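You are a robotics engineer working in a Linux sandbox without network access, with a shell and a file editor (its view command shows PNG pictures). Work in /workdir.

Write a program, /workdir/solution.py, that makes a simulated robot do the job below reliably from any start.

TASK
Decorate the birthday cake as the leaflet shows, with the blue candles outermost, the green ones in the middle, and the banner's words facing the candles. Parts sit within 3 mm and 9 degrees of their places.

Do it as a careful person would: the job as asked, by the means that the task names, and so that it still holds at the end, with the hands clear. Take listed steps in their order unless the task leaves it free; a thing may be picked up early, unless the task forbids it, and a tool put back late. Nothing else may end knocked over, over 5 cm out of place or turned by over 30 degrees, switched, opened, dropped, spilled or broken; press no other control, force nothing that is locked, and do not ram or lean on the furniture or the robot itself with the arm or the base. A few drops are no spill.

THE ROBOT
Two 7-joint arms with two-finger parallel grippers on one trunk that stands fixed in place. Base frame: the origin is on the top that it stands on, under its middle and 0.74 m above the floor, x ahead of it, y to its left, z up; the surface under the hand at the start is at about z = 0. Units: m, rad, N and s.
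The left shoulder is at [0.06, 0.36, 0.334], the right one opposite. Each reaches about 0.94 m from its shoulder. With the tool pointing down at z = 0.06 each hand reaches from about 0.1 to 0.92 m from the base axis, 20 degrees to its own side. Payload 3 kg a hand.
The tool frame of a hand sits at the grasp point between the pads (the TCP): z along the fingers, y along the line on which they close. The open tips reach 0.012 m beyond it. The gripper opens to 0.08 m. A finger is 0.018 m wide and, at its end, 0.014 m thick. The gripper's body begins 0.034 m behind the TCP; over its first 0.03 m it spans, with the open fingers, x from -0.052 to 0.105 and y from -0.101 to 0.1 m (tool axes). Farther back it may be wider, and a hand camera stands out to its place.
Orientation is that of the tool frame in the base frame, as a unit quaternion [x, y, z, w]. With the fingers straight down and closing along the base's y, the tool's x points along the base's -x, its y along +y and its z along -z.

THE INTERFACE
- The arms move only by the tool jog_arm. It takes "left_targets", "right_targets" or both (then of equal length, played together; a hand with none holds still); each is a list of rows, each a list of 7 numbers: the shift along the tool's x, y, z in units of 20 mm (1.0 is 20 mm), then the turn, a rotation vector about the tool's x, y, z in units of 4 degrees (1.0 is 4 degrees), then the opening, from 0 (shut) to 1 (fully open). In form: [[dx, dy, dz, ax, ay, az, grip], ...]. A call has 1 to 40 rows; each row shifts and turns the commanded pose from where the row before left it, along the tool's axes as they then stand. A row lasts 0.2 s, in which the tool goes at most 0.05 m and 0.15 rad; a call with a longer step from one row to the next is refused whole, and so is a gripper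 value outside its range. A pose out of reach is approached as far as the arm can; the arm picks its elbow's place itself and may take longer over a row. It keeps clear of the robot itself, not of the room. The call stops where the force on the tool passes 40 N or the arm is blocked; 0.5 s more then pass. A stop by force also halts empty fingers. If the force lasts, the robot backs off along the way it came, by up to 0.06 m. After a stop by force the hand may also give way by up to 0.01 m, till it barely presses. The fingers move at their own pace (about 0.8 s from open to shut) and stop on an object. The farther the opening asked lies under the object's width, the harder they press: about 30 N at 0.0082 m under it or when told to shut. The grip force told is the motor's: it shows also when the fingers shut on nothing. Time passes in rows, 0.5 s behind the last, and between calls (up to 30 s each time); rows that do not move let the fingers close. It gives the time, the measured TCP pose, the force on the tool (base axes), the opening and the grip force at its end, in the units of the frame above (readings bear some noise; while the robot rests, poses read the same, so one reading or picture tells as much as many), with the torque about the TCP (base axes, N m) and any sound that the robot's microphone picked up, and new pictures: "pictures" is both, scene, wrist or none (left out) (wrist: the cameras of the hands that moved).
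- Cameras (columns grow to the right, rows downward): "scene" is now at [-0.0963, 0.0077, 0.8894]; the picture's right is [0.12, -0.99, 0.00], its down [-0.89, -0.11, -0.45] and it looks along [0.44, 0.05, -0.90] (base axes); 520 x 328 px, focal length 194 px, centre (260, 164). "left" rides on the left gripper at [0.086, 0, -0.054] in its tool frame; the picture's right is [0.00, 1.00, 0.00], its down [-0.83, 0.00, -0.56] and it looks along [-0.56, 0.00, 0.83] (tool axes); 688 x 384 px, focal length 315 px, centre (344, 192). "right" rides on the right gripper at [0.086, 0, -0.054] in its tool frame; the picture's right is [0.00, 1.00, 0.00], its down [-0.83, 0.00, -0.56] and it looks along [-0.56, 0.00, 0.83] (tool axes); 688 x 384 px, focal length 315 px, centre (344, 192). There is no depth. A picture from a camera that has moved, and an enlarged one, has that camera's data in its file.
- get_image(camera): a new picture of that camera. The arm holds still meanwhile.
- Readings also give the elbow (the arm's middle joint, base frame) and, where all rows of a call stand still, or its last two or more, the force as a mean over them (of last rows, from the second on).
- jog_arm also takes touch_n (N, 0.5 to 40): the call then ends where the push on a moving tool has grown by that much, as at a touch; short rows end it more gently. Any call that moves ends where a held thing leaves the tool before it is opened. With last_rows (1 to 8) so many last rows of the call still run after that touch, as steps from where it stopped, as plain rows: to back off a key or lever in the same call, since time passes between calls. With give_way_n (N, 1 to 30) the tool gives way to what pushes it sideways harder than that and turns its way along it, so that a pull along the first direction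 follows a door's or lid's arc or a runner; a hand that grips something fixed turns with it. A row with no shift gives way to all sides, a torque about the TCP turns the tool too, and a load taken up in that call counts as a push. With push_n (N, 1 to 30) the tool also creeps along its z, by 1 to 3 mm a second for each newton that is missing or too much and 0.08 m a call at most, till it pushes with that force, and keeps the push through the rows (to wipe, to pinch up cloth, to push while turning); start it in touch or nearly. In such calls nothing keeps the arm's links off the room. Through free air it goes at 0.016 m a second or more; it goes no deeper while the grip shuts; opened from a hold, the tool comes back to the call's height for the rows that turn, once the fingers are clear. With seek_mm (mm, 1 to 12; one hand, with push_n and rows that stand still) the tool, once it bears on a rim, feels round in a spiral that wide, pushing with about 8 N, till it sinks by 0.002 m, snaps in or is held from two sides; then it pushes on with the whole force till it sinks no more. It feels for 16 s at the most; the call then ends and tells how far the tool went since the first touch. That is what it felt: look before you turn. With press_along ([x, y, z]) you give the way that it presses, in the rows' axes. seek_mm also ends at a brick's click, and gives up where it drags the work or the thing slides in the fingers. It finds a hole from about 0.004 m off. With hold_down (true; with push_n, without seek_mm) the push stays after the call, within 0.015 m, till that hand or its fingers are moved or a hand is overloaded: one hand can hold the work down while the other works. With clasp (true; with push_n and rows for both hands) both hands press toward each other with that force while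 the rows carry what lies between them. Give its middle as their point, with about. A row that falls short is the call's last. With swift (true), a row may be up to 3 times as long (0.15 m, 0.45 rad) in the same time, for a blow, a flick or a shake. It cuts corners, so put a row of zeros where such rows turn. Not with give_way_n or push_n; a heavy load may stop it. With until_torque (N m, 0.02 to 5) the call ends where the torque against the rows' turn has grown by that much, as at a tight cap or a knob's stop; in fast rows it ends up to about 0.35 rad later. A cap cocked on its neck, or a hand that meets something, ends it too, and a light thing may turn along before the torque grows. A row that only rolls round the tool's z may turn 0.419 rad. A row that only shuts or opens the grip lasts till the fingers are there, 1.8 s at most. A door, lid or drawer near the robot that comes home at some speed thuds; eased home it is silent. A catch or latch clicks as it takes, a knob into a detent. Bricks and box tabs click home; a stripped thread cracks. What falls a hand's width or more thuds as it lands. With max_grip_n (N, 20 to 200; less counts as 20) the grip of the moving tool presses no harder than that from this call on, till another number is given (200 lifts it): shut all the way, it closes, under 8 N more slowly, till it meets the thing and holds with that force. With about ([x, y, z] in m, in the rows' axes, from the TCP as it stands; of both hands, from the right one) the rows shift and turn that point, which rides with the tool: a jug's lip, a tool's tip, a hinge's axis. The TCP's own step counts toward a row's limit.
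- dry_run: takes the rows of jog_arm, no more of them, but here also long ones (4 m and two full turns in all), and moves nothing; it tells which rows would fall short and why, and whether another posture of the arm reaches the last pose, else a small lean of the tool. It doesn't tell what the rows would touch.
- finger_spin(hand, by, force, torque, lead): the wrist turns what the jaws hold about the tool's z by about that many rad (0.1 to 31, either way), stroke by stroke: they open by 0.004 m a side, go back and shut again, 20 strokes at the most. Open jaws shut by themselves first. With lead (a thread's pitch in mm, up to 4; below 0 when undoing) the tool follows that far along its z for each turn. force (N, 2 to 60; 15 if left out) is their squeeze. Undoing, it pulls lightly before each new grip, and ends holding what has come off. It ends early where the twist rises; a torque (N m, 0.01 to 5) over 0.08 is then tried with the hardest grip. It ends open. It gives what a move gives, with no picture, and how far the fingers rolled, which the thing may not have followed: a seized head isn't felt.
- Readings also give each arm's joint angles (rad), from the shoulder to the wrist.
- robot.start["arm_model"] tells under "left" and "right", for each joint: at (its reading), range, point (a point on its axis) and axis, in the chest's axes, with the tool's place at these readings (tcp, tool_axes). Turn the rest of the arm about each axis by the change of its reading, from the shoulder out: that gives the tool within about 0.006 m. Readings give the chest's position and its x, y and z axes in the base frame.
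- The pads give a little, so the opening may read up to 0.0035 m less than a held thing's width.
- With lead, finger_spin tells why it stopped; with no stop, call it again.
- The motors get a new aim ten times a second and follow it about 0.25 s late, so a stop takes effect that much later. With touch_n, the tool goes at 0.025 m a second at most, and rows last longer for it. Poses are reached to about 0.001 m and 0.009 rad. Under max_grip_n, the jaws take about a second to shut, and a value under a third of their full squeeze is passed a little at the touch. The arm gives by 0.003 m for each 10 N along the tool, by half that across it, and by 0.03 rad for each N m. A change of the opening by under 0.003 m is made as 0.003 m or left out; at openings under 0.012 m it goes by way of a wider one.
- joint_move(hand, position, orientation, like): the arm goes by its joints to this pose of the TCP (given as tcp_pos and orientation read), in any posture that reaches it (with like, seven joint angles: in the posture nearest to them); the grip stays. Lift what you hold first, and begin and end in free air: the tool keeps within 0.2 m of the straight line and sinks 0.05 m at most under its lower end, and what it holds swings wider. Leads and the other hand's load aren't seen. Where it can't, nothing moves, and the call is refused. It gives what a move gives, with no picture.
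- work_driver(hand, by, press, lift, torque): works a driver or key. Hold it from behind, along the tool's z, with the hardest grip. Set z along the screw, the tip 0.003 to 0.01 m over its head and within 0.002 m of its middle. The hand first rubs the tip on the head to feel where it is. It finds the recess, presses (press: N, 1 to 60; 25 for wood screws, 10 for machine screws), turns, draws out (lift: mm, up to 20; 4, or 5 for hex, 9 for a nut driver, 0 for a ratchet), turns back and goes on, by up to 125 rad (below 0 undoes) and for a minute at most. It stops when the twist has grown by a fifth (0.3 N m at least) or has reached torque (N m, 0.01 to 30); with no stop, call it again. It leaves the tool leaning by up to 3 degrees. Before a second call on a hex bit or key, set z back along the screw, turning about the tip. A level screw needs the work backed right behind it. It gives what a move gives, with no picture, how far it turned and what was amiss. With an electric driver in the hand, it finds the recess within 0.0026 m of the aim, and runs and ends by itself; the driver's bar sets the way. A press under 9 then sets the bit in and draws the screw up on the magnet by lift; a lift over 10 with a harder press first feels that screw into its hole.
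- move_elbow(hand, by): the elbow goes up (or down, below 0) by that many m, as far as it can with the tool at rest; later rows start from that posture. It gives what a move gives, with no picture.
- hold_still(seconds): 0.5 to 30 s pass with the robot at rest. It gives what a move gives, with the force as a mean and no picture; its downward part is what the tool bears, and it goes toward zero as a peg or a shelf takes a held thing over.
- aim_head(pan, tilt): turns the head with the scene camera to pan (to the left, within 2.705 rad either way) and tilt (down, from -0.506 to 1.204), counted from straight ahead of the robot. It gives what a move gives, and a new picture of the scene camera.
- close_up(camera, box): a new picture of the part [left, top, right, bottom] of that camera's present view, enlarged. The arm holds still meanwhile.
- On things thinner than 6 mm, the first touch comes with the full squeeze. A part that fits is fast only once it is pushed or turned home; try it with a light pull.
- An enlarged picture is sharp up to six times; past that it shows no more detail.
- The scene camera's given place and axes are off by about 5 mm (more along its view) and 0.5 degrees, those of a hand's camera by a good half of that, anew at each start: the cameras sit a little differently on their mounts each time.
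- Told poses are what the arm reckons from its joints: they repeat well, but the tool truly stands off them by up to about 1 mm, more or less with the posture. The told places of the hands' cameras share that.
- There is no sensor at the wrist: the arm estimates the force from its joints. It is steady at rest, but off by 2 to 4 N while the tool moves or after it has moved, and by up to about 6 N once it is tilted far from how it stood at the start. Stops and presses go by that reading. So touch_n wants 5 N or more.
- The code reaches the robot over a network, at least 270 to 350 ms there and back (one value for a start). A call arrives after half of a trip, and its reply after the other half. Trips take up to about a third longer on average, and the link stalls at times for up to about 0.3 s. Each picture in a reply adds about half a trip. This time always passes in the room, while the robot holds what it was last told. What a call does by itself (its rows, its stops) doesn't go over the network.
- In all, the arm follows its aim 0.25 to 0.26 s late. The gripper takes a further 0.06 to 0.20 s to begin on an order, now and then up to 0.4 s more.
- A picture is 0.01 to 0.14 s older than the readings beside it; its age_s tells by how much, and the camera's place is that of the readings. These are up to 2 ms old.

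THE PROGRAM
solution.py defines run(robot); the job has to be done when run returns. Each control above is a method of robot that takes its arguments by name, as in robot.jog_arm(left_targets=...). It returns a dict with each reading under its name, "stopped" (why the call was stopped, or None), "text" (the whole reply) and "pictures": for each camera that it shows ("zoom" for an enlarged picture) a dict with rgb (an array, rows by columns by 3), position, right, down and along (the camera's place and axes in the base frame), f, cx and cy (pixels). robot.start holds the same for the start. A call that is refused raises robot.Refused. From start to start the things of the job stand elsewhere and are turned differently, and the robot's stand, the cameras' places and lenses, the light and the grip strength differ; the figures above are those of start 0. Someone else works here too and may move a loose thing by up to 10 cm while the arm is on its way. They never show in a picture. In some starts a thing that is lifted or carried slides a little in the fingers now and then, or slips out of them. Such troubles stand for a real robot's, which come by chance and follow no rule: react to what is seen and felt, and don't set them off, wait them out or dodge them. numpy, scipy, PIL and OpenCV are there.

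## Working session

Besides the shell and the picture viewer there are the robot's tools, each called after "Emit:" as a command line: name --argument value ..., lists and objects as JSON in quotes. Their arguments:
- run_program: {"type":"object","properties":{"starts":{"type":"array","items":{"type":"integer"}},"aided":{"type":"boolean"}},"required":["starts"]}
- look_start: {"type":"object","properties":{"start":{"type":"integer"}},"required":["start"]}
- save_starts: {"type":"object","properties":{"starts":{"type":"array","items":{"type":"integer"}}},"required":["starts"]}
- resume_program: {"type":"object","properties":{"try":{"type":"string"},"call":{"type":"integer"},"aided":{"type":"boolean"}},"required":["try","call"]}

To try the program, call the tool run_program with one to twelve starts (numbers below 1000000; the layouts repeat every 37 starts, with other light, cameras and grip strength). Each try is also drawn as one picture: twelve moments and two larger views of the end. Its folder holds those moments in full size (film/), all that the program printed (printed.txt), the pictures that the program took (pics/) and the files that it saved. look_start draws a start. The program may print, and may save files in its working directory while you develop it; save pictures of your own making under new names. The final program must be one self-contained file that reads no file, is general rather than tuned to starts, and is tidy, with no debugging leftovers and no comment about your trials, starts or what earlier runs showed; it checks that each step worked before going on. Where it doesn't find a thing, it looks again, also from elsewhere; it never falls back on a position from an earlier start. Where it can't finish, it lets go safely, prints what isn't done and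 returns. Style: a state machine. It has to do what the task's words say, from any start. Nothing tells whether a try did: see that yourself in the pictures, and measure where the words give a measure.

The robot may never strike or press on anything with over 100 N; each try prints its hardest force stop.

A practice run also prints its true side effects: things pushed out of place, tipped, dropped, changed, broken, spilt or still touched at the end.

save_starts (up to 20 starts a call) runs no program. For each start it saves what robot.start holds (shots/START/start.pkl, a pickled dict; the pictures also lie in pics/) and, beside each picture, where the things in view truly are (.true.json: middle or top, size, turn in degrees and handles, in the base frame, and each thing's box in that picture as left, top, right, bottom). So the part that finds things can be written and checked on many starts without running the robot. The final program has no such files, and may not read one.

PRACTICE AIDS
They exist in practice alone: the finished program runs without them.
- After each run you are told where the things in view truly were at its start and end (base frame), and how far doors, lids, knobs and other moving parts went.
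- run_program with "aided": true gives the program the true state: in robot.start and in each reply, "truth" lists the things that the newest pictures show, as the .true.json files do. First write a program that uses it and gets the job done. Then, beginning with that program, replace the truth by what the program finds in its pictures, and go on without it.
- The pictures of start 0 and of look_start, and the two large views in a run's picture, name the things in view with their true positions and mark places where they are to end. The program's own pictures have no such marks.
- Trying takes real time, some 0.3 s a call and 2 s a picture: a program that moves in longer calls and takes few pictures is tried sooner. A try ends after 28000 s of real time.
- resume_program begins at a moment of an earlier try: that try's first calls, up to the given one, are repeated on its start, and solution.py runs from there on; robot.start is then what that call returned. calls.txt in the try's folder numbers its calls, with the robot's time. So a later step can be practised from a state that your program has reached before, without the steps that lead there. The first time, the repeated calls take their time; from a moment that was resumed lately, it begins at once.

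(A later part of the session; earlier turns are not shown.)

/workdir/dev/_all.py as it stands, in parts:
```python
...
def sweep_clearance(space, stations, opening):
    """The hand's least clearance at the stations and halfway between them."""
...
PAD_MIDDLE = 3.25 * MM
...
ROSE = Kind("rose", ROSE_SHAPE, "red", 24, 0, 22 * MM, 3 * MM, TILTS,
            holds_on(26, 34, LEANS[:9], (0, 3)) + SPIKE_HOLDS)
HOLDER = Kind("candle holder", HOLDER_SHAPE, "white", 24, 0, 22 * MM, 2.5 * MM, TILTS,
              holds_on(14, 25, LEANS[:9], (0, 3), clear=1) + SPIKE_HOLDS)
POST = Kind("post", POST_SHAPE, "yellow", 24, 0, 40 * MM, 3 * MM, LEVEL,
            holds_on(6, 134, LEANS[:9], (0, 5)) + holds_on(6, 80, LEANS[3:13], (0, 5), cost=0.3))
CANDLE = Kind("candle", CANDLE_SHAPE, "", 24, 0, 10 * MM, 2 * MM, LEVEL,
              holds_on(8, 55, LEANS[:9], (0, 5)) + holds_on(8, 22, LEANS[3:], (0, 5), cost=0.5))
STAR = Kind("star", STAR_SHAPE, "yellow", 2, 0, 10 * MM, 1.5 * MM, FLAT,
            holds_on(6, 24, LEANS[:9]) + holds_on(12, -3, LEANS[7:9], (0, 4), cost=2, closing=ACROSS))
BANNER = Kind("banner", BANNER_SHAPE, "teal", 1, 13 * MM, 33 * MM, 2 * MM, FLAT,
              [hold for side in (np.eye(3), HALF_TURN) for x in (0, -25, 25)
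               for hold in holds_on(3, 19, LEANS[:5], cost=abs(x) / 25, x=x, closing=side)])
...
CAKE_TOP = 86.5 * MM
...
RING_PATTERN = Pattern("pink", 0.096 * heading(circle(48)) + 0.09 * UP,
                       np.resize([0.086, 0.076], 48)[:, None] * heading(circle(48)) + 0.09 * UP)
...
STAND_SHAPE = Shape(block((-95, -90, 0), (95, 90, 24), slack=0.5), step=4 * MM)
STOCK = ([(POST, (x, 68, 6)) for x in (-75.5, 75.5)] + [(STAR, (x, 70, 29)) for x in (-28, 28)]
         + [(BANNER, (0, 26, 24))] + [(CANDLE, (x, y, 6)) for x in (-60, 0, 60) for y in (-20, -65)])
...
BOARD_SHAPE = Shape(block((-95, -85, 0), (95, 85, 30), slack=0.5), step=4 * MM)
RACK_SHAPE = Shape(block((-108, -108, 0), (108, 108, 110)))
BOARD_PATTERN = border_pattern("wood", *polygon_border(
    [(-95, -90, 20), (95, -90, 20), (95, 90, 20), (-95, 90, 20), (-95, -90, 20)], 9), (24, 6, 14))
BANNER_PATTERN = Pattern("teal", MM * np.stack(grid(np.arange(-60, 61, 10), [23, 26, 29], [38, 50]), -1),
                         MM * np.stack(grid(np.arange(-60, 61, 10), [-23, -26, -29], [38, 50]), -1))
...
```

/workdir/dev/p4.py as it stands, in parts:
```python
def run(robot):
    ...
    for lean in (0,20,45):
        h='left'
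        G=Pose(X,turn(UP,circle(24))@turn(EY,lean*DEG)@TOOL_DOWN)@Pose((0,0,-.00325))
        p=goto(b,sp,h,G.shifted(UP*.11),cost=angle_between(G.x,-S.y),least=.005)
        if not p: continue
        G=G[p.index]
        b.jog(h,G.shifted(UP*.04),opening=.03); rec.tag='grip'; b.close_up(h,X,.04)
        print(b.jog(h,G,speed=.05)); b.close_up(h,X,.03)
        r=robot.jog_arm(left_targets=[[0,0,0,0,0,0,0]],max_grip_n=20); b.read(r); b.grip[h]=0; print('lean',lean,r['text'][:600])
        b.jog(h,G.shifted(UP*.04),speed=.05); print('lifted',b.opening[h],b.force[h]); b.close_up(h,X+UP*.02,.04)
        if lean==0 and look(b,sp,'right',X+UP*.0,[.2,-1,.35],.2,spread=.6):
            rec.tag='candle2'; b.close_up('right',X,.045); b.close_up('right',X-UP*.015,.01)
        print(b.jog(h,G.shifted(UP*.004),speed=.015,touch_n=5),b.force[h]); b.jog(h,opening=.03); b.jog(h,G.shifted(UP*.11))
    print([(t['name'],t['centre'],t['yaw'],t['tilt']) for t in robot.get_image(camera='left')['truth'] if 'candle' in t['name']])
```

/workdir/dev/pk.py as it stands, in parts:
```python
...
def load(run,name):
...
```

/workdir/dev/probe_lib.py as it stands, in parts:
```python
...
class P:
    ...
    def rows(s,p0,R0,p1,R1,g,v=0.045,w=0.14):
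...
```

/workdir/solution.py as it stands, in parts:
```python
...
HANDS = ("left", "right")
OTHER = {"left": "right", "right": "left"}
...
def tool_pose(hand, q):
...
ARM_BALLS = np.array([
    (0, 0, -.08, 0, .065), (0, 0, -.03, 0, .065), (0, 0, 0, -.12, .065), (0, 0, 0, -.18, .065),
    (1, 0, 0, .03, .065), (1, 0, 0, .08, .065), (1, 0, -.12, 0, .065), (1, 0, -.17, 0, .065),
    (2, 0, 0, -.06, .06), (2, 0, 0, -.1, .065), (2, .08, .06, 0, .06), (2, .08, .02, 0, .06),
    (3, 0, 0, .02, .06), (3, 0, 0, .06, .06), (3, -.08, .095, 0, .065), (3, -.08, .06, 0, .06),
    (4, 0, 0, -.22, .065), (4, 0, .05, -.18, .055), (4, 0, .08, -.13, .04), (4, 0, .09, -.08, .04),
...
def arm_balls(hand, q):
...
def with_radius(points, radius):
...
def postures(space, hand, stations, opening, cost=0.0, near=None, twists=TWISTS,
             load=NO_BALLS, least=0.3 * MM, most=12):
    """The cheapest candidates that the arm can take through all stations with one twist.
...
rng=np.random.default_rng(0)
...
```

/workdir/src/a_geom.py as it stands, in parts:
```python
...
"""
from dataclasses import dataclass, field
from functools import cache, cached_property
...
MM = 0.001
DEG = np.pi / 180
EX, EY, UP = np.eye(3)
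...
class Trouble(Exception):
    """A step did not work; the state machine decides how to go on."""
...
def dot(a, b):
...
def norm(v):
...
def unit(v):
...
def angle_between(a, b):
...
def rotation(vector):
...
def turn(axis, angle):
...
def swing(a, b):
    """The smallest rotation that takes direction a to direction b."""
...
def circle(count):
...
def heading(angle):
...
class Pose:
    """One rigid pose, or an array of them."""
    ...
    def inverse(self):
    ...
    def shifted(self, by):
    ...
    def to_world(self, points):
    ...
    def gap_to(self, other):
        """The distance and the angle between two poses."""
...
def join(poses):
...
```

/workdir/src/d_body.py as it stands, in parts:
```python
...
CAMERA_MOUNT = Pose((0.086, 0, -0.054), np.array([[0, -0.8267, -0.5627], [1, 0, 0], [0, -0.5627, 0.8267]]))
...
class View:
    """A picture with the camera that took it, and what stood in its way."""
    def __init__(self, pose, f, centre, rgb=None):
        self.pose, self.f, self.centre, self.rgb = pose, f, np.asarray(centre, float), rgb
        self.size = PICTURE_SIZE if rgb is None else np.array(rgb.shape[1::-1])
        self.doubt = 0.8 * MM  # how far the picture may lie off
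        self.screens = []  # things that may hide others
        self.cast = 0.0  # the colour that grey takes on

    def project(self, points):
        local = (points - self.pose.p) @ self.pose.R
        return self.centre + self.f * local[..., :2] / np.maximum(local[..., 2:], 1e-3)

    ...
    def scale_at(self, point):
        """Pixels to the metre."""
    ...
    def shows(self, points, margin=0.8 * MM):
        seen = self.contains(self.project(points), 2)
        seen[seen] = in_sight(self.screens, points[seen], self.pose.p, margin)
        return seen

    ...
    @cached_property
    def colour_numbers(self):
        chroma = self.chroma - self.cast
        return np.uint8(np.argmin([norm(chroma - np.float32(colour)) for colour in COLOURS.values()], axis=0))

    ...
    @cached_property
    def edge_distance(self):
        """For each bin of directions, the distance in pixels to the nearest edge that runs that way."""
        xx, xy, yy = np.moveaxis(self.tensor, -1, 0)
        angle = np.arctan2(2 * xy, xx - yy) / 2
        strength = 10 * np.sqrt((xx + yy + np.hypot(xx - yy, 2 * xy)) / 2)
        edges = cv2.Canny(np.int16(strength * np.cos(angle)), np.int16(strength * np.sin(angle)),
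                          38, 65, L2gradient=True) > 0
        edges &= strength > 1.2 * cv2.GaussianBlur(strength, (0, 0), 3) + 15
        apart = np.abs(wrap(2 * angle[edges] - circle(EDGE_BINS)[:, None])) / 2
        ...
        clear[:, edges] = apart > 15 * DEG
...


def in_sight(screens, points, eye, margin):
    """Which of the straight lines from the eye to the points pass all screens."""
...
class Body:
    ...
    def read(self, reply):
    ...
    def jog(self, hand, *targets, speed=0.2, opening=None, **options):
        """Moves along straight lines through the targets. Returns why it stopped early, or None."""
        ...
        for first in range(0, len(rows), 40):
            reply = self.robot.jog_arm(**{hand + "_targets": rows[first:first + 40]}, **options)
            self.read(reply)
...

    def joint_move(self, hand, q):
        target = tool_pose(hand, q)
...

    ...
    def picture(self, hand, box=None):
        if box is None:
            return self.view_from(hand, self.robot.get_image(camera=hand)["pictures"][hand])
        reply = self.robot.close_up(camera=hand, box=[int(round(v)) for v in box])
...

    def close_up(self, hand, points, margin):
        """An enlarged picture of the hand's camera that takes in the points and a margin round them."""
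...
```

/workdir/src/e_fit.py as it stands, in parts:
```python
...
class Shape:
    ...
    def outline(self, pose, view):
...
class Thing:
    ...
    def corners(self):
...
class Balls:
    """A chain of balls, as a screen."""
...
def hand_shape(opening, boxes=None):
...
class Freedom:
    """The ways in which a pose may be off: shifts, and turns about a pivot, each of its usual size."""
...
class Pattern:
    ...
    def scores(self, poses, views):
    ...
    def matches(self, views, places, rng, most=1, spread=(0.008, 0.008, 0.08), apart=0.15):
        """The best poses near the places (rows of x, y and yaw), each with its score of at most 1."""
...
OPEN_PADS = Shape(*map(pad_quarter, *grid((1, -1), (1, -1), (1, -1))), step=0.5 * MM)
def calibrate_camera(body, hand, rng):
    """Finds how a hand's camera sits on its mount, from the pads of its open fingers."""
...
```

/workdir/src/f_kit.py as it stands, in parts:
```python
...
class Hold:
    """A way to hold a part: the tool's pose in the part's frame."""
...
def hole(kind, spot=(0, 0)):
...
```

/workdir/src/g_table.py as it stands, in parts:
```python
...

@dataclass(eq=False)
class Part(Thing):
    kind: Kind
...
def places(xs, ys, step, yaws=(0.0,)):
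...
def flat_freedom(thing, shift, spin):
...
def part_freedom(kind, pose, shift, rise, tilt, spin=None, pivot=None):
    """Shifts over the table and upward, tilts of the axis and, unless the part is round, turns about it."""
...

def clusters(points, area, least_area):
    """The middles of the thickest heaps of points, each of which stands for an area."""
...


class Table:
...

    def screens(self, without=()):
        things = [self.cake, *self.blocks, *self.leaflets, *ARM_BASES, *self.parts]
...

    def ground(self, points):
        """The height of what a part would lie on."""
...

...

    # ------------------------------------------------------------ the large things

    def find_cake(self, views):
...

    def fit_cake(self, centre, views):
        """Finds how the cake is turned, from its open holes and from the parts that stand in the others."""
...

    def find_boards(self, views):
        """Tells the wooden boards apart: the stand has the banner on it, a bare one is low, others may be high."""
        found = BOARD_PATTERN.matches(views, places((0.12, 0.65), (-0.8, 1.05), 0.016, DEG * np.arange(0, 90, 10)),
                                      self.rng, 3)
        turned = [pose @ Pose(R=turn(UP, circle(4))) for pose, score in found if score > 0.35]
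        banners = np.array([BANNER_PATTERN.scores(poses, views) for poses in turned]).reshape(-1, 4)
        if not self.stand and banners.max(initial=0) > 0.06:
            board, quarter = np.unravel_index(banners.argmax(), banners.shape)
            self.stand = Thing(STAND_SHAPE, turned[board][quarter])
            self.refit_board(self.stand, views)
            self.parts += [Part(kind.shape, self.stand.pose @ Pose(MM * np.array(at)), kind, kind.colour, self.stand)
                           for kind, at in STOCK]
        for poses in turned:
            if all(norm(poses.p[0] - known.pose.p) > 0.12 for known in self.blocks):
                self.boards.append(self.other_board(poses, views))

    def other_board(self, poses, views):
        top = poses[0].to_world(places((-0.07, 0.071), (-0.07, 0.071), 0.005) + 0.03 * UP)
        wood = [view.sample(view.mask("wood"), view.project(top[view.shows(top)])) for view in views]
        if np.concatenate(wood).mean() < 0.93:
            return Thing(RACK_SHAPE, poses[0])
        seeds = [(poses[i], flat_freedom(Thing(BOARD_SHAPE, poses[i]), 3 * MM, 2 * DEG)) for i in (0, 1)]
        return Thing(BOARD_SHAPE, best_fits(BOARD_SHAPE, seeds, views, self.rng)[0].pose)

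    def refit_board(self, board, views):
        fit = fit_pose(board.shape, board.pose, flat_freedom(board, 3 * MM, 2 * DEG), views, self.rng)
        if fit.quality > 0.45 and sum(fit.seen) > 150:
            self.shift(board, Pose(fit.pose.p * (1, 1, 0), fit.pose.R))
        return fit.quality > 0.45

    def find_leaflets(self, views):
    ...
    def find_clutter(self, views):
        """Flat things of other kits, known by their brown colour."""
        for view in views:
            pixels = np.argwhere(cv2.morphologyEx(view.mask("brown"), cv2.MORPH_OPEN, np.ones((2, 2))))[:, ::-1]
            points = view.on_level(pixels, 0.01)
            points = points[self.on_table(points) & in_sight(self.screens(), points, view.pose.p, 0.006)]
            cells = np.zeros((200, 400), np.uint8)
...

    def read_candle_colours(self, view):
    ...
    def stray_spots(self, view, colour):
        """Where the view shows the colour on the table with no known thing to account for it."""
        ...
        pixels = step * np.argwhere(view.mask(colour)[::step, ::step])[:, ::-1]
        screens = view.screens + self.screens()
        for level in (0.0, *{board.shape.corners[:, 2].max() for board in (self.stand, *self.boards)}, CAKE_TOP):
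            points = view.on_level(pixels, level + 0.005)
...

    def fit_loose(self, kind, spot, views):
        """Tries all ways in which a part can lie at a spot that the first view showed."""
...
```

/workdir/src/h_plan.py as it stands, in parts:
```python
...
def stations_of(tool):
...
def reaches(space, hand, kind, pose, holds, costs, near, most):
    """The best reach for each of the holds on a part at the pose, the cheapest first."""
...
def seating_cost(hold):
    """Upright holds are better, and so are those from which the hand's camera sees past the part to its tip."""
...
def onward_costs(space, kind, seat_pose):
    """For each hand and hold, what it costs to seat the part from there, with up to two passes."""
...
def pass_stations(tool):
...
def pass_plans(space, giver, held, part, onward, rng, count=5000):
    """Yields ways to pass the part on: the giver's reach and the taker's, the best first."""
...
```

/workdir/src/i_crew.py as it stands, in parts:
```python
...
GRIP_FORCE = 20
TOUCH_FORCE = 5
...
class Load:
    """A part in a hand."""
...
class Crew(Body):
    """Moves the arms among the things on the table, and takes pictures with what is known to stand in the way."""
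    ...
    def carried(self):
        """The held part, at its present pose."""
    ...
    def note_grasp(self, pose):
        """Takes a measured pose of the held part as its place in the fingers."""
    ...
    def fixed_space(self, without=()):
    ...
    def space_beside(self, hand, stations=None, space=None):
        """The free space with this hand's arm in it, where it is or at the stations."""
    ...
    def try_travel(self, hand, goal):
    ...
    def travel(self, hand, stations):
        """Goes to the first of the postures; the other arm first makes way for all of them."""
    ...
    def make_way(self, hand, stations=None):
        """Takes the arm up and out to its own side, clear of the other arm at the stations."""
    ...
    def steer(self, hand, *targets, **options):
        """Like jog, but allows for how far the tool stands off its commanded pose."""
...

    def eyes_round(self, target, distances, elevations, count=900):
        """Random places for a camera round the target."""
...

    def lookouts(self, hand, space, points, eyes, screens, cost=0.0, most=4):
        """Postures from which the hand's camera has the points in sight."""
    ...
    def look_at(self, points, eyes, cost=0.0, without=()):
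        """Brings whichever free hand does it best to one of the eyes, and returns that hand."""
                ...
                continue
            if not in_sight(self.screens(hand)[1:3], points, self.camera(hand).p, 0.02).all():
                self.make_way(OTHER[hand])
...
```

```bash
cd /workdir; python - <<'E'
p='/workdir/src/g_table.py'; s=open(p).read()
s=s.replace('''    # ------------------------------------------------------------ the large things
''','''    def marks(self, seat):
        """What the seat's part goes into or onto."""
        return [under.part for under in seat.on] or [
            Thing(Shape(hole(seat.kind)), self.cake.pose @ Pose((*MM * np.array(seat.spot), CAKE_TOP)))]

    def seat_pose(self, seat, marks):
        mouths = mouths_of(marks)
        axis = unit(np.mean([mark.pose.z for mark in marks], axis=0) + 0.3 * UP)
        along = mouths[1] - mouths[0] if len(marks) > 1 else self.cake.pose.x
        across = unit(np.cross(axis, along * (1, 1, 0)))
        axes = np.stack([np.cross(across, axis), across, axis], -1)
        return Pose(mouths.mean(0) - (seat.kind.mouth + seat.kind.sink) * axis, axes)

    def spare_parts(self, kind, colour):
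        seated = [seat.part for seat in self.seats]
        return [part for part in self.parts if (part.kind, part.colour) == (kind, colour) and part not in seated]

    def missing(self):
        """The kinds and colours of which fewer parts are known than the cake needs."""
        wanted = [(seat.kind, seat.colour) for seat in self.seats if not seat.part]
        return [sort for sort in dict.fromkeys(wanted) if len(self.spare_parts(*sort)) < wanted.count(sort)]

    # ------------------------------------------------------------ the large things

    def has_moved(self, thing, view):
        """Whether the view shows the cake or a board somewhere else than where it is thought to be."""
        pattern = RING_PATTERN if thing is self.cake else BOARD_PATTERN
        yaws = [0] if thing is self.cake else DEG * np.arange(-40, 41, 10)
        here = np.array([*thing.pose.p[:2], thing.pose.yaw])
        (pose, score), = pattern.matches([view], here + places((-0.112, 0.113), (-0.112, 0.113), 0.007, yaws), self.rng)
        (close, stay), = pattern.matches([view], here[None], self.rng, spread=(0.002, 0.002, 0.01))
        return score > stay + 0.12 and norm(pose.p - close.p) > 0.006
''')
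s=s.replace('''def clusters(''','''def mouths_of(marks):
    return np.array([mark.pose.at(0, 0, mark.shape.corners[:, 2].max()) for mark in marks])


def clusters(''')
a=s.index("    def find_boards("); b=s.index("    def other_board(")
s=s[:a]+'''    def find_boards(self, views):
        """Tells the wooden boards apart: the stand has the banner on it, a bare one is low, others may be high."""
        found = BOARD_PATTERN.matches(views, places((0.12, 0.65), (-0.8, 1.05), 0.016, DEG * np.arange(0, 90, 10)),
                                      self.rng, 3)
        turned = [pose @ Pose(R=turn(UP, circle(4))) for pose, score in found if score > 0.35]
        if not turned:
            return
        poses = join(turned)
        if self.stand:
            distance, angle = poses.gap_to(self.stand.pose)
            if distance.min() < 0.13:
                self.shift(self.stand, poses[np.argmin(distance + 0.01 * angle)])
        elif (banners := BANNER_PATTERN.scores(poses, views)).max() > 0.06:
            self.stand = Thing(STAND_SHAPE, poses[banners.argmax()])
            self.parts += [Part(kind.shape, self.stand.pose @ Pose(MM * np.array(at)), kind, kind.colour, self.stand)
                           for kind, at in STOCK]
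        if self.stand:
            self.refit_board(self.stand, views)
            self.boards = [self.other_board(poses, views) for poses in turned
                           if norm(poses.p[0] - self.stand.pose.p) > 0.12]

'''+s[b:]
s=s.replace('''        """Flat things of other kits, known by their brown colour."""
''','''        """Flat things of other kits, known by their brown colour."""
        self.clutter = []
''')
s=s.replace('''        fit = fit_pose(board.shape, board.pose, flat_freedom(board, 3 * MM, 2 * DEG), views, self.rng)
        if fit.quality > 0.45 and sum(fit.seen) > 150:
            self.shift(board, Pose(fit.pose.p * (1, 1, 0), fit.pose.R))
        return fit.quality > 0.45
''','''        views = [view.without(board) for view in views]
        fit = fit_pose(board.shape, board.pose, flat_freedom(board, 3 * MM, 1.5 * DEG), views, self.rng)
        if fit.quality > 0.45 and sum(fit.seen) > 150:
            self.shift(board, Pose(fit.pose.p * (1, 1, 0), fit.pose.R))
''')
s=s.replace("        screens = view.screens + self.screens()\n","        screens = view.in_way + self.screens()\n")
s=s.replace("in_sight(self.screens(), points, view.pose.p, 0.006)","in_sight(view.in_way + self.screens(), points, view.pose.p, 0.006)")
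open(p,'w').write(s)

p='/workdir/src/d_body.py'; s=open(p).read()
s=s.replace('''        self.screens = []  # things that may hide others
''','''        self.in_way = []  # the robot's own parts that may hide things
        self.screens = []  # things that may hide others
''')
s=s.replace("in_sight(self.screens, points[seen]","in_sight(self.in_way + self.screens, points[seen]")
s=s.replace('''    def project(self, points):''','''    def without(self, *things):
        """The same view, for finding these things themselves."""
        view = copy(self)
        view.screens = [screen for screen in self.screens if screen not in things]
        return view

    def project(self, points):''')
open(p,'w').write(s)
p='/workdir/src/a_geom.py'; s=open(p).read()
s=s.replace("from dataclasses import","from copy import copy\nfrom dataclasses import")
open(p,'w').write(s)
p='/workdir/src/e_fit.py'; s=open(p).read()
s=s.replace("@dataclass\nclass Balls:","@dataclass(eq=False)\nclass Balls:")
open(p,'w').write(s)
p='/workdir/src/i_crew.py'; s=open(p).read()
a=s.index("    def screens(self"); b=s.index("    def eyes_round")
s=s[:a]+'''    def arm_screens(self, hand, q):
        return [Thing(hand_shape(round(self.opening[hand], 3)), tool_pose(hand, q)),
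                Balls(with_radius(arm_balls(hand, q), ARM_BALLS[:, 4]))]

    def shoot(self, hand, points=None, margin=0.008):
        """A picture, or a close-up of the points."""
        view = self.picture(hand) if points is None else self.close_up(hand, points, margin)
        if self.load:
            self.carried()
        fingers = Thing(hand_shape(round(self.opening[hand], 3), 6), self.tool[hand])
        view.in_way = [fingers, *self.arm_screens(OTHER[hand], self.q[OTHER[hand]])]
        view.screens = self.table.screens()
        view.doubt = 0.3 * MM + 0.004 * (view.pose.p[2] if points is None else norm(np.mean(points, 0) - view.pose.p))
        return view

'''+s[b:]
s=s.replace("in_sight(self.screens(hand)[1:3], points,","in_sight(self.arm_screens(OTHER[hand], self.q[OTHER[hand]]), points,")
open(p,'w').write(s)
E
cat > src/j_job.py <<'E'


# ---------------------------------------------------------------- the state machine

OVERHEAD = np.array([[0, 1, 0], [1, 0, 0], [0, 0, -1.0]])  # a camera that looks straight down
GOOD_FIT = 0.5
HOVER = 5 * MM
MOST_FAILURES = 7


class Job:
    """Each state does one step, checks it, and returns the next state."""

    def __init__(self, robot):
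        self.rng = np.random.default_rng(0)
        self.table = Table(self.rng)
        self.crew = Crew(robot, self.table, self.rng)
        self.seat = self.part = self.reach = self.onward = self.marks = None
        self.offsets = {}  # of the cameras, as found on the marks of the present seat
        self.calibrated = set()
        self.surveys = 0
        self.unseen = None  # places on the table that are still to be searched

    def work(self):
        state = self.prepare
        while state:
            try:
                state = state()
            except Trouble as trouble:
                print(trouble)
                state = self.recover

    # ------------------------------------------------------------ looking round

    def prepare(self):
        for hand in HANDS:
            self.crew.jog(hand, self.crew.aim[hand].shifted(max(0.44 - self.crew.aim[hand].p[2], 0) * UP))
        return self.survey

    def overhead_view(self, hand, y):
        crew, count = self.crew, 200
        spots = (0.33, y, 0.57) + self.rng.normal(size=(count, 3)) * 0.012 * self.surveys
        spin = self.rng.normal(size=(count, 3)) * DEG * (2, 3, 3) - 4 * DEG * EY
        tools = Pose(spots, rotation(spin) @ OVERHEAD) @ CAMERA_MOUNT.inverse()
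        found = postures(crew.fixed_space(), hand, [tools], crew.opening[hand], 0.0, crew.q[hand], least=0.02, most=1)
        if not found:
            raise Trouble("no view from above")
        crew.travel(hand, found[0].q)
        if hand not in self.calibrated and calibrate_camera(crew, hand, self.rng):
            self.calibrated.add(hand)
        view = crew.shoot(hand)
        view.cast = crew.cast[hand] = np.median(view.chroma, axis=(0, 1))
        return view

    def survey(self):
        """Finds the cake, the stands, the leaflets and the loose parts."""
        table, crew = self.table, self.crew
        self.surveys += 1
        views = [self.overhead_view("right", -0.4), self.overhead_view("left", 0.0)]
        centre = table.find_cake(views)
        if centre is None:
            raise Trouble("the cake is not to be seen")
        hand = "left" if centre[1] > -0.2 else "right"
        top = crew.shoot(hand, centre + CAKE_TOP * UP + 0.09 * heading(circle(12)))
        top.screens, top.doubt = [], 0.5 * MM
        if not table.fit_cake(centre, [top]):
            raise Trouble("the holes in the cake are not to be made out")
        views.append(self.overhead_view("left", 0.36))
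        for view in views:
            view.screens = []
        table.find_boards(views)
        table.find_leaflets(views)
        if not (table.stand and table.leaflets):
            raise Trouble("the candle stand or the leaflet is not to be seen")
        table.find_clutter(views)
        candles = [part.middle for part in table.parts if part.kind is CANDLE and not part.colour]
        if candles:
            table.read_candle_colours(crew.shoot("right", candles, 0.03))
        table.parts = [part for part in table.parts if part.base or crew.load and part is crew.load.part]
        self.unseen = None
        self.gather("left", views[-1])
        return self.carry if crew.load else self.choose

    def gather(self, hand, view):
        """Takes a closer look at whatever might be a missing part, and notes those that are."""
        table = self.table
        middle = min(table.boards + [table.cake], key=lambda thing: thing.shape is not BOARD_SHAPE).pose.p
        for sort in table.missing():
            kind, colour = sort
            for spot in sorted(table.stray_spots(view, colour), key=lambda spot: norm(spot - middle))[:12]:
                if sort not in table.missing():
                    break
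                close = self.crew.shoot(hand, [spot], 0.012 + 1.2 * kind.shape.radius)
                fit = table.fit_loose(kind, spot, [close])[0]
                part = Part(kind.shape, fit.pose, kind, colour, views=[close])
                if fit.quality > GOOD_FIT and all(norm(part.middle - known.middle) > 0.009 for known in table.parts):
                    table.parts.append(part)
        if self.unseen is None:
            self.unseen = places((0.08, 0.72), (table.right_wall, 0.85), 0.015) + 0.008 * UP
            self.unseen[:, 2] += table.ground(self.unseen)
            self.unseen = self.unseen[table.space(table.parts).distance(self.unseen) > 0.004]
        view.screens = table.screens(table.parts)
        self.unseen = self.unseen[~view.shows(self.unseen, 0.003)]

    def search(self):
        """Looks for missing parts at places that no view has shown yet."""
        table, crew = self.table, self.crew
        middle = min(table.boards + [table.cake], key=lambda thing: thing.shape is not BOARD_SHAPE).pose.p
        weights = np.exp(-(norm(self.unseen - middle) / 0.25) ** 2)
        if weights.sum() < 1:
            raise Trouble("a part is not to be found")
        near = norm(self.unseen[:, None] - self.unseen) < 0.07
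        group = near[np.argmax(near @ weights)]
        points, self.unseen = self.unseen[group][::group.sum() // 10 + 1], self.unseen[~group]
        hand = crew.look_at(points, crew.eyes_round(points.mean(0), (0.3, 0.5), (50, 90)), without=table.parts)
        self.gather(hand, crew.shoot(hand))
        return self.choose

    # ------------------------------------------------------------ fetching a part

    def choose(self):
        """Takes the next seat in the leaflet's order."""
        table = self.table
        open_seats = [seat for seat in table.seats if not seat.part and seat.failures < MOST_FAILURES
                      and all(under.part for under in seat.on)]
        if not open_seats:
            return self.finish
        self.seat = open_seats[0]
        spare = table.spare_parts(self.seat.kind, self.seat.colour)
        if not spare or (table.missing() and self.searches_left()):
            return self.search
        self.part = min(spare, key=lambda part: part.failures)
        self.onward = onward_costs(self.crew.fixed_space([self.part]), self.seat.kind,
                                   table.seat_pose(self.seat, table.marks(self.seat)))
        return self.plan

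    def searches_left(self):
        self.searches = getattr(self, "searches", 0) + 1
        return self.searches <= 4

    def plan(self):
        """Chooses the hand and the hold with which the part is taken."""
        part, crew = self.part, self.crew
        space, holds = crew.fixed_space([part]), part.kind.holds
        found = [reach for hand in HANDS for reach in reaches(
            space, hand, part.kind, part.pose, holds, self.onward[hand] + [hold.cost for hold in holds], crew.q[hand], 1)]
        if not found:
            part.failures += 1
            raise Trouble(f"no hand gets at the {part.kind.name}")
        self.reach = min(found, key=lambda reach: reach.cost)
        return self.approach

    def approach(self):
        """Comes to the part in two steps, measuring it anew before each."""
        part, reach, crew, table = self.part, self.reach, self.crew, self.table
        hand, relative = reach.hand, part.pose.inverse() @ reach.tool
        crew.travel(hand, reach.q)
        crew.jog(hand, opening=reach.hold.opening)
        wide = crew.shoot(hand)
        for thing in (table.cake, table.stand, *table.boards):
            if norm(thing.pose.p - part.pose.p) < 0.19 and thing.shape is not RACK_SHAPE:
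                if table.has_moved(thing, wide):
                    return self.start_over
                if thing is not table.cake:
                    table.refit_board(thing, [wide])
        views = []
        for station in (1, 2):
            views.append(crew.shoot(hand, part.corners))
            if not self.measure_part(views):
                table.parts.remove(part)
                raise Trouble(f"the {part.kind.name} is no longer there")
            tool = part.pose @ relative
            distance, angle = tool.gap_to(reach.tool)
            gap = sweep_clearance(crew.fixed_space([part]), stations_of(join([tool])), reach.hold.opening)[0]
            if distance > 0.012 or angle > 15 * DEG or gap < -0.5 * MM:
                part.views += views[-1:]
                return self.plan
            if station == 1:
                crew.steer(hand, stations_of(tool)[1])
        self.grip(hand, tool, reach.hold)
        crew.load = Load(hand, part, Hold(part.pose.inverse() @ crew.tool[hand], reach.hold.width, 0.0))
        axis = part.pose.z if part.base else UP
        part.base, part.views = None, []
        crew.steer(hand, crew.tool[hand].shifted(0.025 * axis), crew.tool[hand].shifted(LIFT * UP), speed=0.06)
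        return self.carry

    def measure_part(self, views):
        part, kind = self.part, self.part.kind
        views = [view.without(part) for view in views]
        if part.base:
            freedom = part_freedom(kind, part.pose, 2 * MM, 0.5 * MM, 1.5 * DEG, 25 * DEG if kind is STAR else None, part.pose.p)
        else:
            freedom = part_freedom(kind, part.pose, 2.5 * MM, 0.8 * MM, 5 * DEG)
        earlier = [view.without(part) for view in part.views[-2:]]
        fit = fit_pose(part.shape, part.pose, freedom, views + earlier, self.rng, 2000)
        if fit.support[0] < 0.7 and not part.base:
            spot = part.pose.at(*part.shape.centroid)
            fit = max([fit, *self.table.fit_loose(kind, spot, views + earlier)], key=lambda fit: fit.quality)
        part.pose = fit.pose
        return fit.support[len(views) - 1] > 0.4

    def grip(self, hand, tool, hold):
        """Goes in to the tool pose and shuts the fingers; backs out again if that fails."""
        crew, start = self.crew, self.crew.tool[hand]
        crew.steer(hand, tool, speed=0.025, touch_n=TOUCH_FORCE)
        if norm(crew.tool[hand].p - tool.p) < 3 * MM:
            crew.jog(hand, opening=0, max_grip_n=GRIP_FORCE)
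            if hold.width - 5 * MM < crew.opening[hand] < hold.width + 3.5 * MM:
                return
        found = crew.opening[hand]
        crew.jog(hand, opening=max(hold.opening, found + 0.006))
        crew.steer(hand, start, speed=0.08)
        raise Trouble(f"the {hand} hand did not get hold of the {self.part.kind.name} ({found / MM:.1f} mm)")

    def measure_held(self, views):
        """Finds how the part sits in the fingers."""
        crew, part = self.crew, self.crew.carried()
        tool, views = crew.tool[crew.load.hand], [view.without(part) for view in views]
        wobble = (5 if part.kind is ROSE else 2) * DEG
        for slide in (1, 4):
            freedom = Freedom(tool.at(0, 0, PAD_MIDDLE), 1.5 * MM * tool.R.T * [[slide], [0.7], [slide]],
                              [wobble * tool.x, 4 * DEG * slide * tool.y, wobble * tool.z])
            fit = fit_pose(part.shape, part.pose, freedom, views, self.rng, 1200 * slide)
            if fit.quality > (0.65 if slide == 1 else 0.4):
                crew.note_grasp(fit.pose)
                return
        if crew.opening[crew.load.hand] < max(crew.load.hold.width - 5 * MM, MM):
            self.table.parts.remove(part)
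            crew.load, self.unseen = None, None
            raise Trouble(f"the {part.kind.name} has slipped out of the fingers")
        raise Trouble(f"the {part.kind.name} is not to be made out in the fingers")

    def carry(self):
        """Decides whether this hand seats the part or passes it on."""
        crew, table = self.crew, self.table
        hand = crew.load.hand
        self.measure_held([crew.shoot(hand, crew.carried().corners)])
        hold, pose = crew.load.hold, table.seat_pose(self.seat, table.marks(self.seat))
        found = reaches(crew.fixed_space(), hand, self.part.kind, pose, [hold], [seating_cost(hold)], crew.q[hand], 1)
        if found and found[0].cost < self.onward[OTHER[hand]].min() + PASS_COST + 2:
            self.reach = found[0]
            return self.align
        return self.hand_over

    def hand_over(self):
        crew, part = self.crew, self.part
        giver, taker = crew.load.hand, OTHER[crew.load.hand]
        for give, take in pass_plans(crew.fixed_space(), giver, crew.load.hold, part, self.onward[taker], self.rng):
            crew.jog(taker, opening=take.hold.opening)
            crew.travel(giver, give.q)
            if crew.try_travel(taker, take.q[0]):
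                break
        else:
            raise Trouble(f"the {part.kind.name} cannot be passed on")
        relative = (give.tool @ give.hold.tool.inverse()).inverse() @ take.tool
        for station in (1, 2):
            views = [crew.shoot(hand, crew.carried().corners) for hand in (taker, giver)]
            views[0].doubt, views[1].doubt = 0.3 * MM, 1.2 * MM
            self.measure_held(views)
            tool = part.pose @ relative
            if station == 1:
                crew.steer(taker, pass_stations(tool)[1], speed=0.1)
        self.grip(taker, tool, take.hold)
        crew.jog(giver, opening=give.hold.opening)
        crew.load = Load(taker, part, Hold(part.pose.inverse() @ crew.tool[taker], take.hold.width, 0.0))
        crew.steer(giver, crew.tool[giver].shifted(-STANDOFF * crew.tool[giver].z), speed=0.08)
        return self.carry

    # ------------------------------------------------------------ seating it

    def post_observer(self):
        """Brings the free hand's camera to where it sees the seat from another side than the working hand's."""
        crew, reach, part = self.crew, self.reach, self.part
        hand, mouths = OTHER[reach.hand], mouths_of(self.marks)
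        hover = reach.tool.shifted((part.kind.sink + HOVER) * UP)
        points = np.concatenate([mouths + rise * UP for rise in (-0.005 if self.seat.on else 0.001, 0.006, 0.015)])
        screens = self.table.screens([part, *self.marks]) + crew.arm_screens(reach.hand, reach.q[2])[1:]
        screens.append(Thing(hand_shape(round(crew.opening[reach.hand], 3)), hover))
        eyes = crew.eyes_round(mouths.mean(0), (0.15, 0.42), (10, 35) if self.seat.on else (20, 45), 1500)
        sights = mouths.mean(0) - eyes
        cost = 5 * dot(unit(sights), unit(mouths.mean(0) - hover.at(*CAMERA_MOUNT.p))) ** 2 + 4 * norm(sights)
        space = crew.space_beside(reach.hand, reach.q[[0, 2]])
        for posture in crew.lookouts(hand, space, points, eyes, screens, cost, 6):
            if crew.try_travel(hand, posture.q[0]):
                return
        raise Trouble(f"the {hand} camera gets no view of the seat")

    def seat_views(self, points):
        views = [self.crew.shoot(hand, points) for hand in HANDS]
        for hand, view in zip(HANDS, views):
            if hand in self.offsets:
                view.pose, view.doubt = view.pose.shifted(self.offsets[hand]), 0.3 * MM
        return views

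    def register(self, views, known):
        """Finds the seat's marks, and shifts each view so that it shows them where they are taken to be."""
        for mark in self.marks:
            shift, tilt = (0.3 * MM, 0.4 * DEG) if known else (2.5 * MM, 1.5 * DEG)
            turns = [tilt * mark.pose.x, tilt * mark.pose.y] if self.seat.on else []
            freedom = Freedom(mouths_of([mark])[0], [shift * EX, shift * EY, 0.4 * shift * UP], turns)
            fit = fit_pose(mark.shape, mark.pose, freedom, [view.without(mark) for view in views], self.rng, 2500)
            if fit.quality < GOOD_FIT:
                return False
            mark.pose = fit.pose
            for hand, view, pixels, support in zip(HANDS, views, fit.shifts, fit.support):
                if support > GOOD_FIT:
                    offset = -view.pose.R[:, :2] @ pixels / view.scale_at(mark.middle)
                    view.pose, view.doubt = view.pose.shifted(offset), 0.08 * MM
                    self.offsets[hand] = self.offsets.get(hand, 0) + offset
        return True

    def tool_for(self, height):
        """The tool pose at which the held part stands so high above its seat, lined up with it."""
        part, seat = self.crew.carried(), self.table.seat_pose(self.seat, self.marks)
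        if part.kind.is_round:
            axes = swing(part.pose.z, seat.z) @ part.pose.R
        else:
            turned = seat @ part.kind.spins
            axes = turned.R[turned.gap_to(part.pose)[1].argmin()]
        return Pose(seat.p + height * seat.z, axes) @ self.crew.load.hold.tool

    def align(self):
        """Lines the part up just above its seat, till both cameras agree that it is."""
        crew, table, part, hand = self.crew, self.table, self.part, self.reach.hand
        self.marks, self.offsets = table.marks(self.seat), {}
        crew.travel(hand, self.reach.q)
        self.post_observer()
        if table.has_moved(table.cake, crew.shoot(OTHER[hand])):
            return self.start_over
        for attempt in range(5):
            lower_end = part.shape.corners[part.shape.corners[:, 2] < 0.07]
            mouths = mouths_of(self.marks)
            views = self.seat_views(np.concatenate([crew.carried().pose.to_world(lower_end), mouths,
                                                    mouths - (0.02 if self.seat.on else 0) * UP]))
            if not self.register(views, attempt > 0):
                crew.steer(hand, stations_of(self.reach.tool)[0])
                raise Trouble(f"the seat of {self.seat} is not to be made out")
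            self.measure_held(views)
            tool = self.tool_for(part.kind.sink + HOVER)
            tip = (tool @ crew.load.hold.tool.inverse()).p - part.pose.p
            if norm(tip[:2]) < MM and abs(tip[2]) < 2 * MM and tool.gap_to(crew.tool[hand])[1] < 1.5 * DEG:
                return self.insert
            crew.steer(hand, *([tool.shifted(0.015 * UP)] if attempt == 0 else []), tool, speed=0.08)
        crew.steer(hand, stations_of(self.reach.tool)[0])
        raise Trouble(f"the {part.kind.name} does not come to rest over its seat")

    def insert(self):
        """Lowers the part gently, and lets go just short of the end."""
        crew, kind, hand = self.crew, self.part.kind, self.reach.hand
        for _ in range(3):
            tool = self.tool_for(kind.sink + 2 * MM)
            if norm((tool.p - crew.tool[hand].p)[:2]) > 0.25 * MM:
                crew.steer(hand, tool, speed=0.02)
        tools = [self.tool_for(height) for height in (kind.sink + 0.02, kind.sink - 4 * MM, kind.drop)]
        stopped = crew.steer(hand, tools[1], speed=0.005, touch_n=TOUCH_FORCE)
        stopped = stopped or crew.steer(hand, tools[2], speed=0.012, touch_n=TOUCH_FORCE)
        if stopped and crew.tool[hand].p[2] - tools[2].p[2] > 0.45 * (kind.sink - kind.drop):
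            crew.steer(hand, tools[0], speed=0.04)
            raise Trouble(f"the {kind.name} does not go in")
        part, opening = crew.carried(), crew.load.hold.opening
        crew.jog(hand, opening=opening)
        crew.load = None
        part.pose, part.base = part.pose.shifted((tools[2].p[2] - kind.drop - crew.tool[hand].p[2]) * UP), self.table.cake
        crew.steer(hand, stations_of(crew.tool[hand])[1], speed=0.08)
        return self.check

    def check(self):
        """Makes sure that the part stands in its seat."""
        part, seat = self.part, self.table.seat_pose(self.seat, self.marks)
        views = [view.without(part) for view in self.seat_views(part.corners[part.corners[:, 2] > CAKE_TOP])]
        mouth = mouths_of(self.marks).mean(0)
        freedom = part_freedom(part.kind, part.pose, 0.7 * MM, 3 * MM, 2.5 * DEG, 5 * DEG, mouth)
        fit = fit_pose(part.shape, part.pose, freedom, views, self.rng, 2500)
        if fit.quality < 0.4:
            self.table.parts.remove(part)
            raise Trouble(f"{self.seat} is not in its place")
        part.pose = fit.pose
        if (fit.pose.p - seat.p) @ seat.z > 2.2 * MM or angle_between(fit.pose.z, UP) > 7 * DEG:
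            raise Trouble(f"{self.seat} has not gone home")
        self.seat.part = part
        print(f"{self.seat} is in place")
        return self.choose

    # ------------------------------------------------------------ trouble, and the end

    def start_over(self):
        print("something has been moved")
        return self.survey

    def recover(self):
        if not self.seat:
            return self.survey if self.surveys < 4 else self.finish
        self.seat.failures += 1
        if self.crew.load:
            return self.carry if self.seat.failures < MOST_FAILURES else self.finish
        return self.choose if self.unseen is not None else self.survey

    def finish(self):
        for hand in HANDS:
            self.crew.make_way(hand)
        for seat in self.table.seats:
            if not seat.part:
                print(f"not done: {seat}")


def run(robot):
    Job(robot).work()
E
cat > dev/hooks.py <<'E'


# ======================= DEV HOOKS
import pickle,time,os,sys,traceback,io
np.set_printoptions(suppress=True,linewidth=170,precision=1)
LOG=open('log.txt','w',buffering=1); _print=print; T0=time.time()
def print(*a): LOG.write(' '.join(map(str,a))+'\n')
class Spy:
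    def __init__(s,robot): s.r=robot; s.start=robot.start; s.Refused=robot.Refused; s.truth=robot.start.get('truth',[]); s.calls=DEV.get('call',0); s.time=0; s.pics=0
    def __getattr__(s,name):
        f=getattr(s.r,name)
        def call(**k):
            s.calls+=1; r=f(**k); s.truth=r.get('truth',s.truth); s.time=r.get('time',s.time); s.pics+=len(r.get('pictures') or {})
            if name=='jog_arm':
                h='left' if 'left_targets' in k else 'right'; rows=np.array(k[h+'_targets'])
                print(f"    [{s.calls}] jog {h} n={len(rows)} d={rows[:,:3].sum(0)*20} g={rows[-1,6]*80:.1f} open={r[h+'_opening']*1e3:.1f} F={np.array(r[h+'_contact_force'])}",r['stopped'] or '')
            elif name=='joint_move':
                h=k['hand']; print(f"    [{s.calls}] move {h} {np.array(k['position'])*1e3} dq={np.abs(np.array(r[h+'_joint angles'])-k['like']).max():.2f} open={r[h+'_opening']*1e3:.1f}",r['stopped'] or '')
            snd=[l for l in r.get('text','').split('\n') if 'sound' in l.lower() or 'heard' in l.lower()]
            if snd and 'none' not in snd[0].lower(): print('    SOUND',snd)
            return r
        return call
NFIT=[0]; QUIET=[0]
def _overlay(shape,fit,views,tag):
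    ims=[]
    for v,sh in zip(views,fit.shifts):
        im=np.clip(v.rgb[:,:,::-1]*(130/max(v.rgb.mean(),60)),0,255).astype(np.uint8).copy()
        o=shape.outline(fit.pose,v)
        for u,w in v.project(fit.pose.to_world(o.points))+sh: cv2.circle(im,(int(u*8),int(w*8)),9,(0,255,0),-1,cv2.LINE_AA,3)
        ims.append(cv2.resize(im,(688,384)))
    NFIT[0]+=1; os.makedirs('fits',exist_ok=True)
    im=np.hstack(ims[:3]); cv2.putText(im,f'{NFIT[0]} {tag} {np.round(fit.support,2).tolist()}',(4,18),0,.6,(0,255,255),2)
    cv2.imwrite(f'fits/{NFIT[0]:03d}.jpg',im,[1,70])
    return NFIT[0]
def _name(shape): return next((k.name for k in (ROSE,HOLDER,POST,CANDLE,STAR,BANNER) if k.shape is shape),'board' if shape in (STAND_SHAPE,BOARD_SHAPE) else 'pads' if shape is OPEN_PADS else 'hole')
def _report(shape,pose,fit,views,tag):
    n=_overlay(shape,fit,views,tag)
    d=(fit.pose.at(*shape.middle)-pose.at(*shape.middle))/MM
    print(f"  fit#{n} {tag} {_name(shape)} q={fit.quality:.2f} sup={np.round(fit.support,2).tolist()} seen={np.round(fit.seen).astype(int).tolist()} strain={fit.strain:.1f} d={d} rot={fit.pose.gap_to(pose)[1]/DEG:.1f} at={fit.pose.at(*shape.middle)/MM} tilt={angle_between(fit.pose.z,UP)/DEG:.1f}")
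_fit=fit_pose
def fit_pose(shape,pose,freedom,views,rng,count=1200):
    fit=_fit(shape,pose,freedom,views,rng,count)
    if not QUIET[0]: _report(shape,pose,fit,views,sys._getframe(1).f_code.co_name)
    return fit
_best=best_fits
def best_fits(shape,*a,**k):
    QUIET[0]+=1; fits=_best(shape,*a,**k); QUIET[0]-=1
    _report(shape,fits[0].pose,fits[0],a[1],sys._getframe(1).f_code.co_name)
    print('      alt',[(round(f.quality,2),round(angle_between(f.pose.z,UP)/DEG)) for f in fits[:6]])
    return fits
class _P(pickle.Pickler):
    def persistent_id(s,o): return s.names.get(id(o))
def _consts(): return {k:v for k,v in globals().items() if isinstance(v,(Kind,Shape)) and k.isupper()}
def _save(job,path):
    with open(path,'wb') as f:
        p=_P(f); p.names={id(v):k for k,v in _consts().items()}; p.names[id(job.crew.robot)]='robot'
        p.names.update({id(v):'class '+k for k,v in globals().items() if isinstance(v,type) and v.__module__==__name__})
        p.dump(job)
def _load(path,robot):
    u=type('U',(pickle.Unpickler,),dict(persistent_load=lambda s,k: robot if k=='robot' else globals()[k.split()[-1]]))(open(path,'rb'))
    return u.load()
View.__getstate__=lambda s:{k:v for k,v in s.__dict__.items() if k not in('tensor','edge_distance','logs','colour_numbers')}
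def run(robot):
    robot=Spy(robot); troubles=[]
    if DEV.get('state'):
        job=_load(DEV['state'],robot); job.crew.read(robot.start); state=getattr(job,DEV.get('enter','choose'))
    else: job=Job(robot); state=job.prepare
    if 'setup' in DEV: DEV['setup'](job)
    try:
        while state:
            name=state.__name__; t=time.process_time()
            if name in DEV.get('save',('choose',)):
                os.makedirs('states',exist_ok=True); _save(job,f'states/{robot.calls:04d}_{name}.pkl')
            print(f"== {name} call={robot.calls} t={robot.time:.0f} real={time.time()-T0:.0f} cpu={time.process_time():.0f} pics={robot.pics} seat={job.seat}")
            if name=='approach' or name=='align':
                r=job.reach; print(f"  reach {r.hand} w={r.hold.width/MM:.0f} lean={angle_between(r.hold.tool.z,-UP)/DEG:.0f} cost={r.cost:.1f} at={r.tool.p/MM} z={r.tool.z.round(2).tolist()}")
            try: state=state()
            except Trouble as trouble:
                print('!! TROUBLE',trouble); troubles.append(f'{robot.calls}:{trouble}'); state=job.recover
                if len(troubles)>=DEV.get('troubles',99): break
            if name=='check' and job.seat.part:
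                c=job.seat.part.middle; near=[t for t in robot.truth if norm(np.array(t['centre'])-c)<.02]
                print('  truth',[(t['name'],(np.array(t['centre'])/MM).round().tolist(),t['tilt'],t['yaw']) for t in near],'mine',c/MM)
            if sum(s.part is not None for s in job.table.seats)>=DEV.get('parts',99): break
    except Exception:
        print(traceback.format_exc()); _print(traceback.format_exc()[-700:])
    _print('done',sum(s.part is not None for s in job.table.seats),f't={robot.time:.0f} real={time.time()-T0:.0f} cpu={time.process_time():.0f}',troubles)
E
cat > dev/mk.sh <<'E'
#!/bin/bash
# usage: mk.sh 'dict(parts=2)'
cd /workdir; { cat src/*.py; echo; echo "DEV=${1:-dict()}"; cat dev/hooks.py; } > solution.py; python -m py_compile solution.py
E
chmod +x dev/mk.sh; dev/mk.sh 'dict(parts=4,troubles=2)'
```

```text
(no output)
```

Emit:
run_program --starts '[3,4]' --aided true

```text
start 3: the program ran to its end; ended at 117 s after 53 calls; force stops 0; side effects: none; picture: runs/008_start3/film.png
truly, at the start (base frame, m): birthday cake middle [0.302, 0.108, 0.047], turned 95.0 degrees; sugar rose middle [0.229, 0.314, 0.02], turned -104.0 degrees; candle holder middle [0.59, 0.365, 0.008], turned 14.0 degrees; candle holder middle [0.62, 0.275, 0.012], turned -23.0 degrees; striped banner post middle [0.425, -0.155, 0.081], turned -76.0 degrees; striped banner post middle [0.46, -0.302, 0.081], turned -76.0 degrees; birthday banner middle [0.402, -0.239, 0.038], turned -76.0 degrees; gold star middle [0.438, -0.202, 0.048], turned -76.0 degrees; gold star middle [0.451, -0.256, 0.048], turned -76.0 degrees; candle stand middle [0.377, -0.246, 0.026], turned -76.0 degrees; cake leaflet middle [0.629, 0.016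, 0.133], turned -90.0 degrees
truly, at the end (base frame, m): birthday cake middle [0.302, 0.108, 0.047], turned 95.0 degrees; sugar rose middle [0.385, 0.489, 0.021], turned 94.0 degrees; sugar rose middle [0.229, 0.314, 0.02], turned -104.0 degrees; candle holder middle [0.456, 0.521, 0.013], turned -75.0 degrees; candle holder middle [0.18, 0.466, 0.012], turned 16.0 degrees; candle holder middle [0.47, 0.124, 0.013], turned 105.0 degrees; candle holder middle [0.367, 0.467, 0.008], turned 165.0 degrees; blue candle middle [0.357, -0.25, 0.043], turned -76.0 degrees; yellow candle middle [0.3, -0.202, 0.043], turned -76.0 degrees; green candle middle [0.328, -0.319, 0.043], turned -76.0 degrees; green candle middle [0.343, -0.192, 0.043], turned -76.0 degrees; yellow candle middle [0.371, -0.309, 0.043], turned -76.0 degrees; blue candle middle [0.314, -0.261, 0.043], turned -76.0 degrees; striped banner post middle [0.425, -0.155, 0.081], turned -76.0 degrees; striped banner post middle [0.46, -0.302, 0.081], turned -76.0 degrees; birthday banner middle [0.402, -0.239, 0.038], turned -76.0 degrees
done 0 t=117 real=184 cpu=65 ['43:the left hand did not get hold of the rose (2.7 mm)', '53:the left hand did not get hold of the rose (0.0 mm)']

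start 4: the program ran to its end; ended at 110 s after 51 calls; force stops 0; side effects: none; picture: runs/008_start4/film.png
truly, at the start (base frame, m): birthday cake middle [0.261, -0.261, 0.047], turned 0.0 degrees; sugar rose middle [0.489, -0.146, 0.021], turned 14.0 degrees; sugar rose middle [0.406, -0.099, 0.02], turned -21.0 degrees; sugar rose middle [0.501, -0.237, 0.021], turned 34.0 degrees; candle holder middle [0.333, -0.08, 0.012], turned -7.0 degrees; candle holder middle [0.399, -0.365, 0.008], turned -136.0 degrees; candle holder middle [0.514, 0.117, 0.013], turned 97.0 degrees; striped banner post middle [0.356, -0.473, 0.081], turned -96.0 degrees; striped banner post middle [0.339, -0.623, 0.081], turned -96.0 degrees; birthday banner middle [0.306, -0.544, 0.038], turned -96.0 degrees; gold star middle [0.353, -0.521, 0.048], turned -96.0 degrees; gold star middle [0.347, -0.577, 0.048], turned -96.0 degrees; cake leaflet middle [0.625, -0.265, 0.133], turned -88.0 degrees; candle stand middle [0.28, -0.541, 0.026], turned -96.0 degrees; rose stand middle [0.357, 0.055, 0.015], turned -90.0 degrees
truly, at the end (base frame, m): birthday cake middle [0.261, -0.261, 0.047], turned 0.0 degrees; sugar rose middle [0.489, -0.146, 0.021], turned 14.0 degrees; sugar rose middle [0.406, -0.099, 0.02], turned -21.0 degrees; sugar rose middle [0.501, -0.237, 0.021], turned 34.0 degrees; candle holder middle [0.333, -0.08, 0.012], turned -7.0 degrees; candle holder middle [0.214, -0.047, 0.013], turned 64.0 degrees; candle holder middle [0.399, -0.365, 0.008], turned -136.0 degrees; blue candle middle [0.26, -0.539, 0.043], turned -96.0 degrees; yellow candle middle [0.222, -0.475, 0.043], turned -96.0 degrees; green candle middle [0.209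, -0.594, 0.043], turned -96.0 degrees; green candle middle [0.267, -0.479, 0.043], turned -96.0 degrees; yellow candle middle [0.254, -0.599, 0.043], turned -96.0 degrees; blue candle middle [0.215, -0.534, 0.043], turned -96.0 degrees; striped banner post middle [0.356, -0.473, 0.081], turned -96.0 degrees; striped banner post middle [0.339, -0.623, 0.081], turned -96.0 degrees; birthday banner middle [0.306, -0.544, 0.038], turned -96.0 degrees
done 0 t=110 real=181 cpu=65 ['42:the left hand did not get hold of the rose (36.3 mm)', '51:the left hand did not get hold of the rose (36.3 mm)']
```

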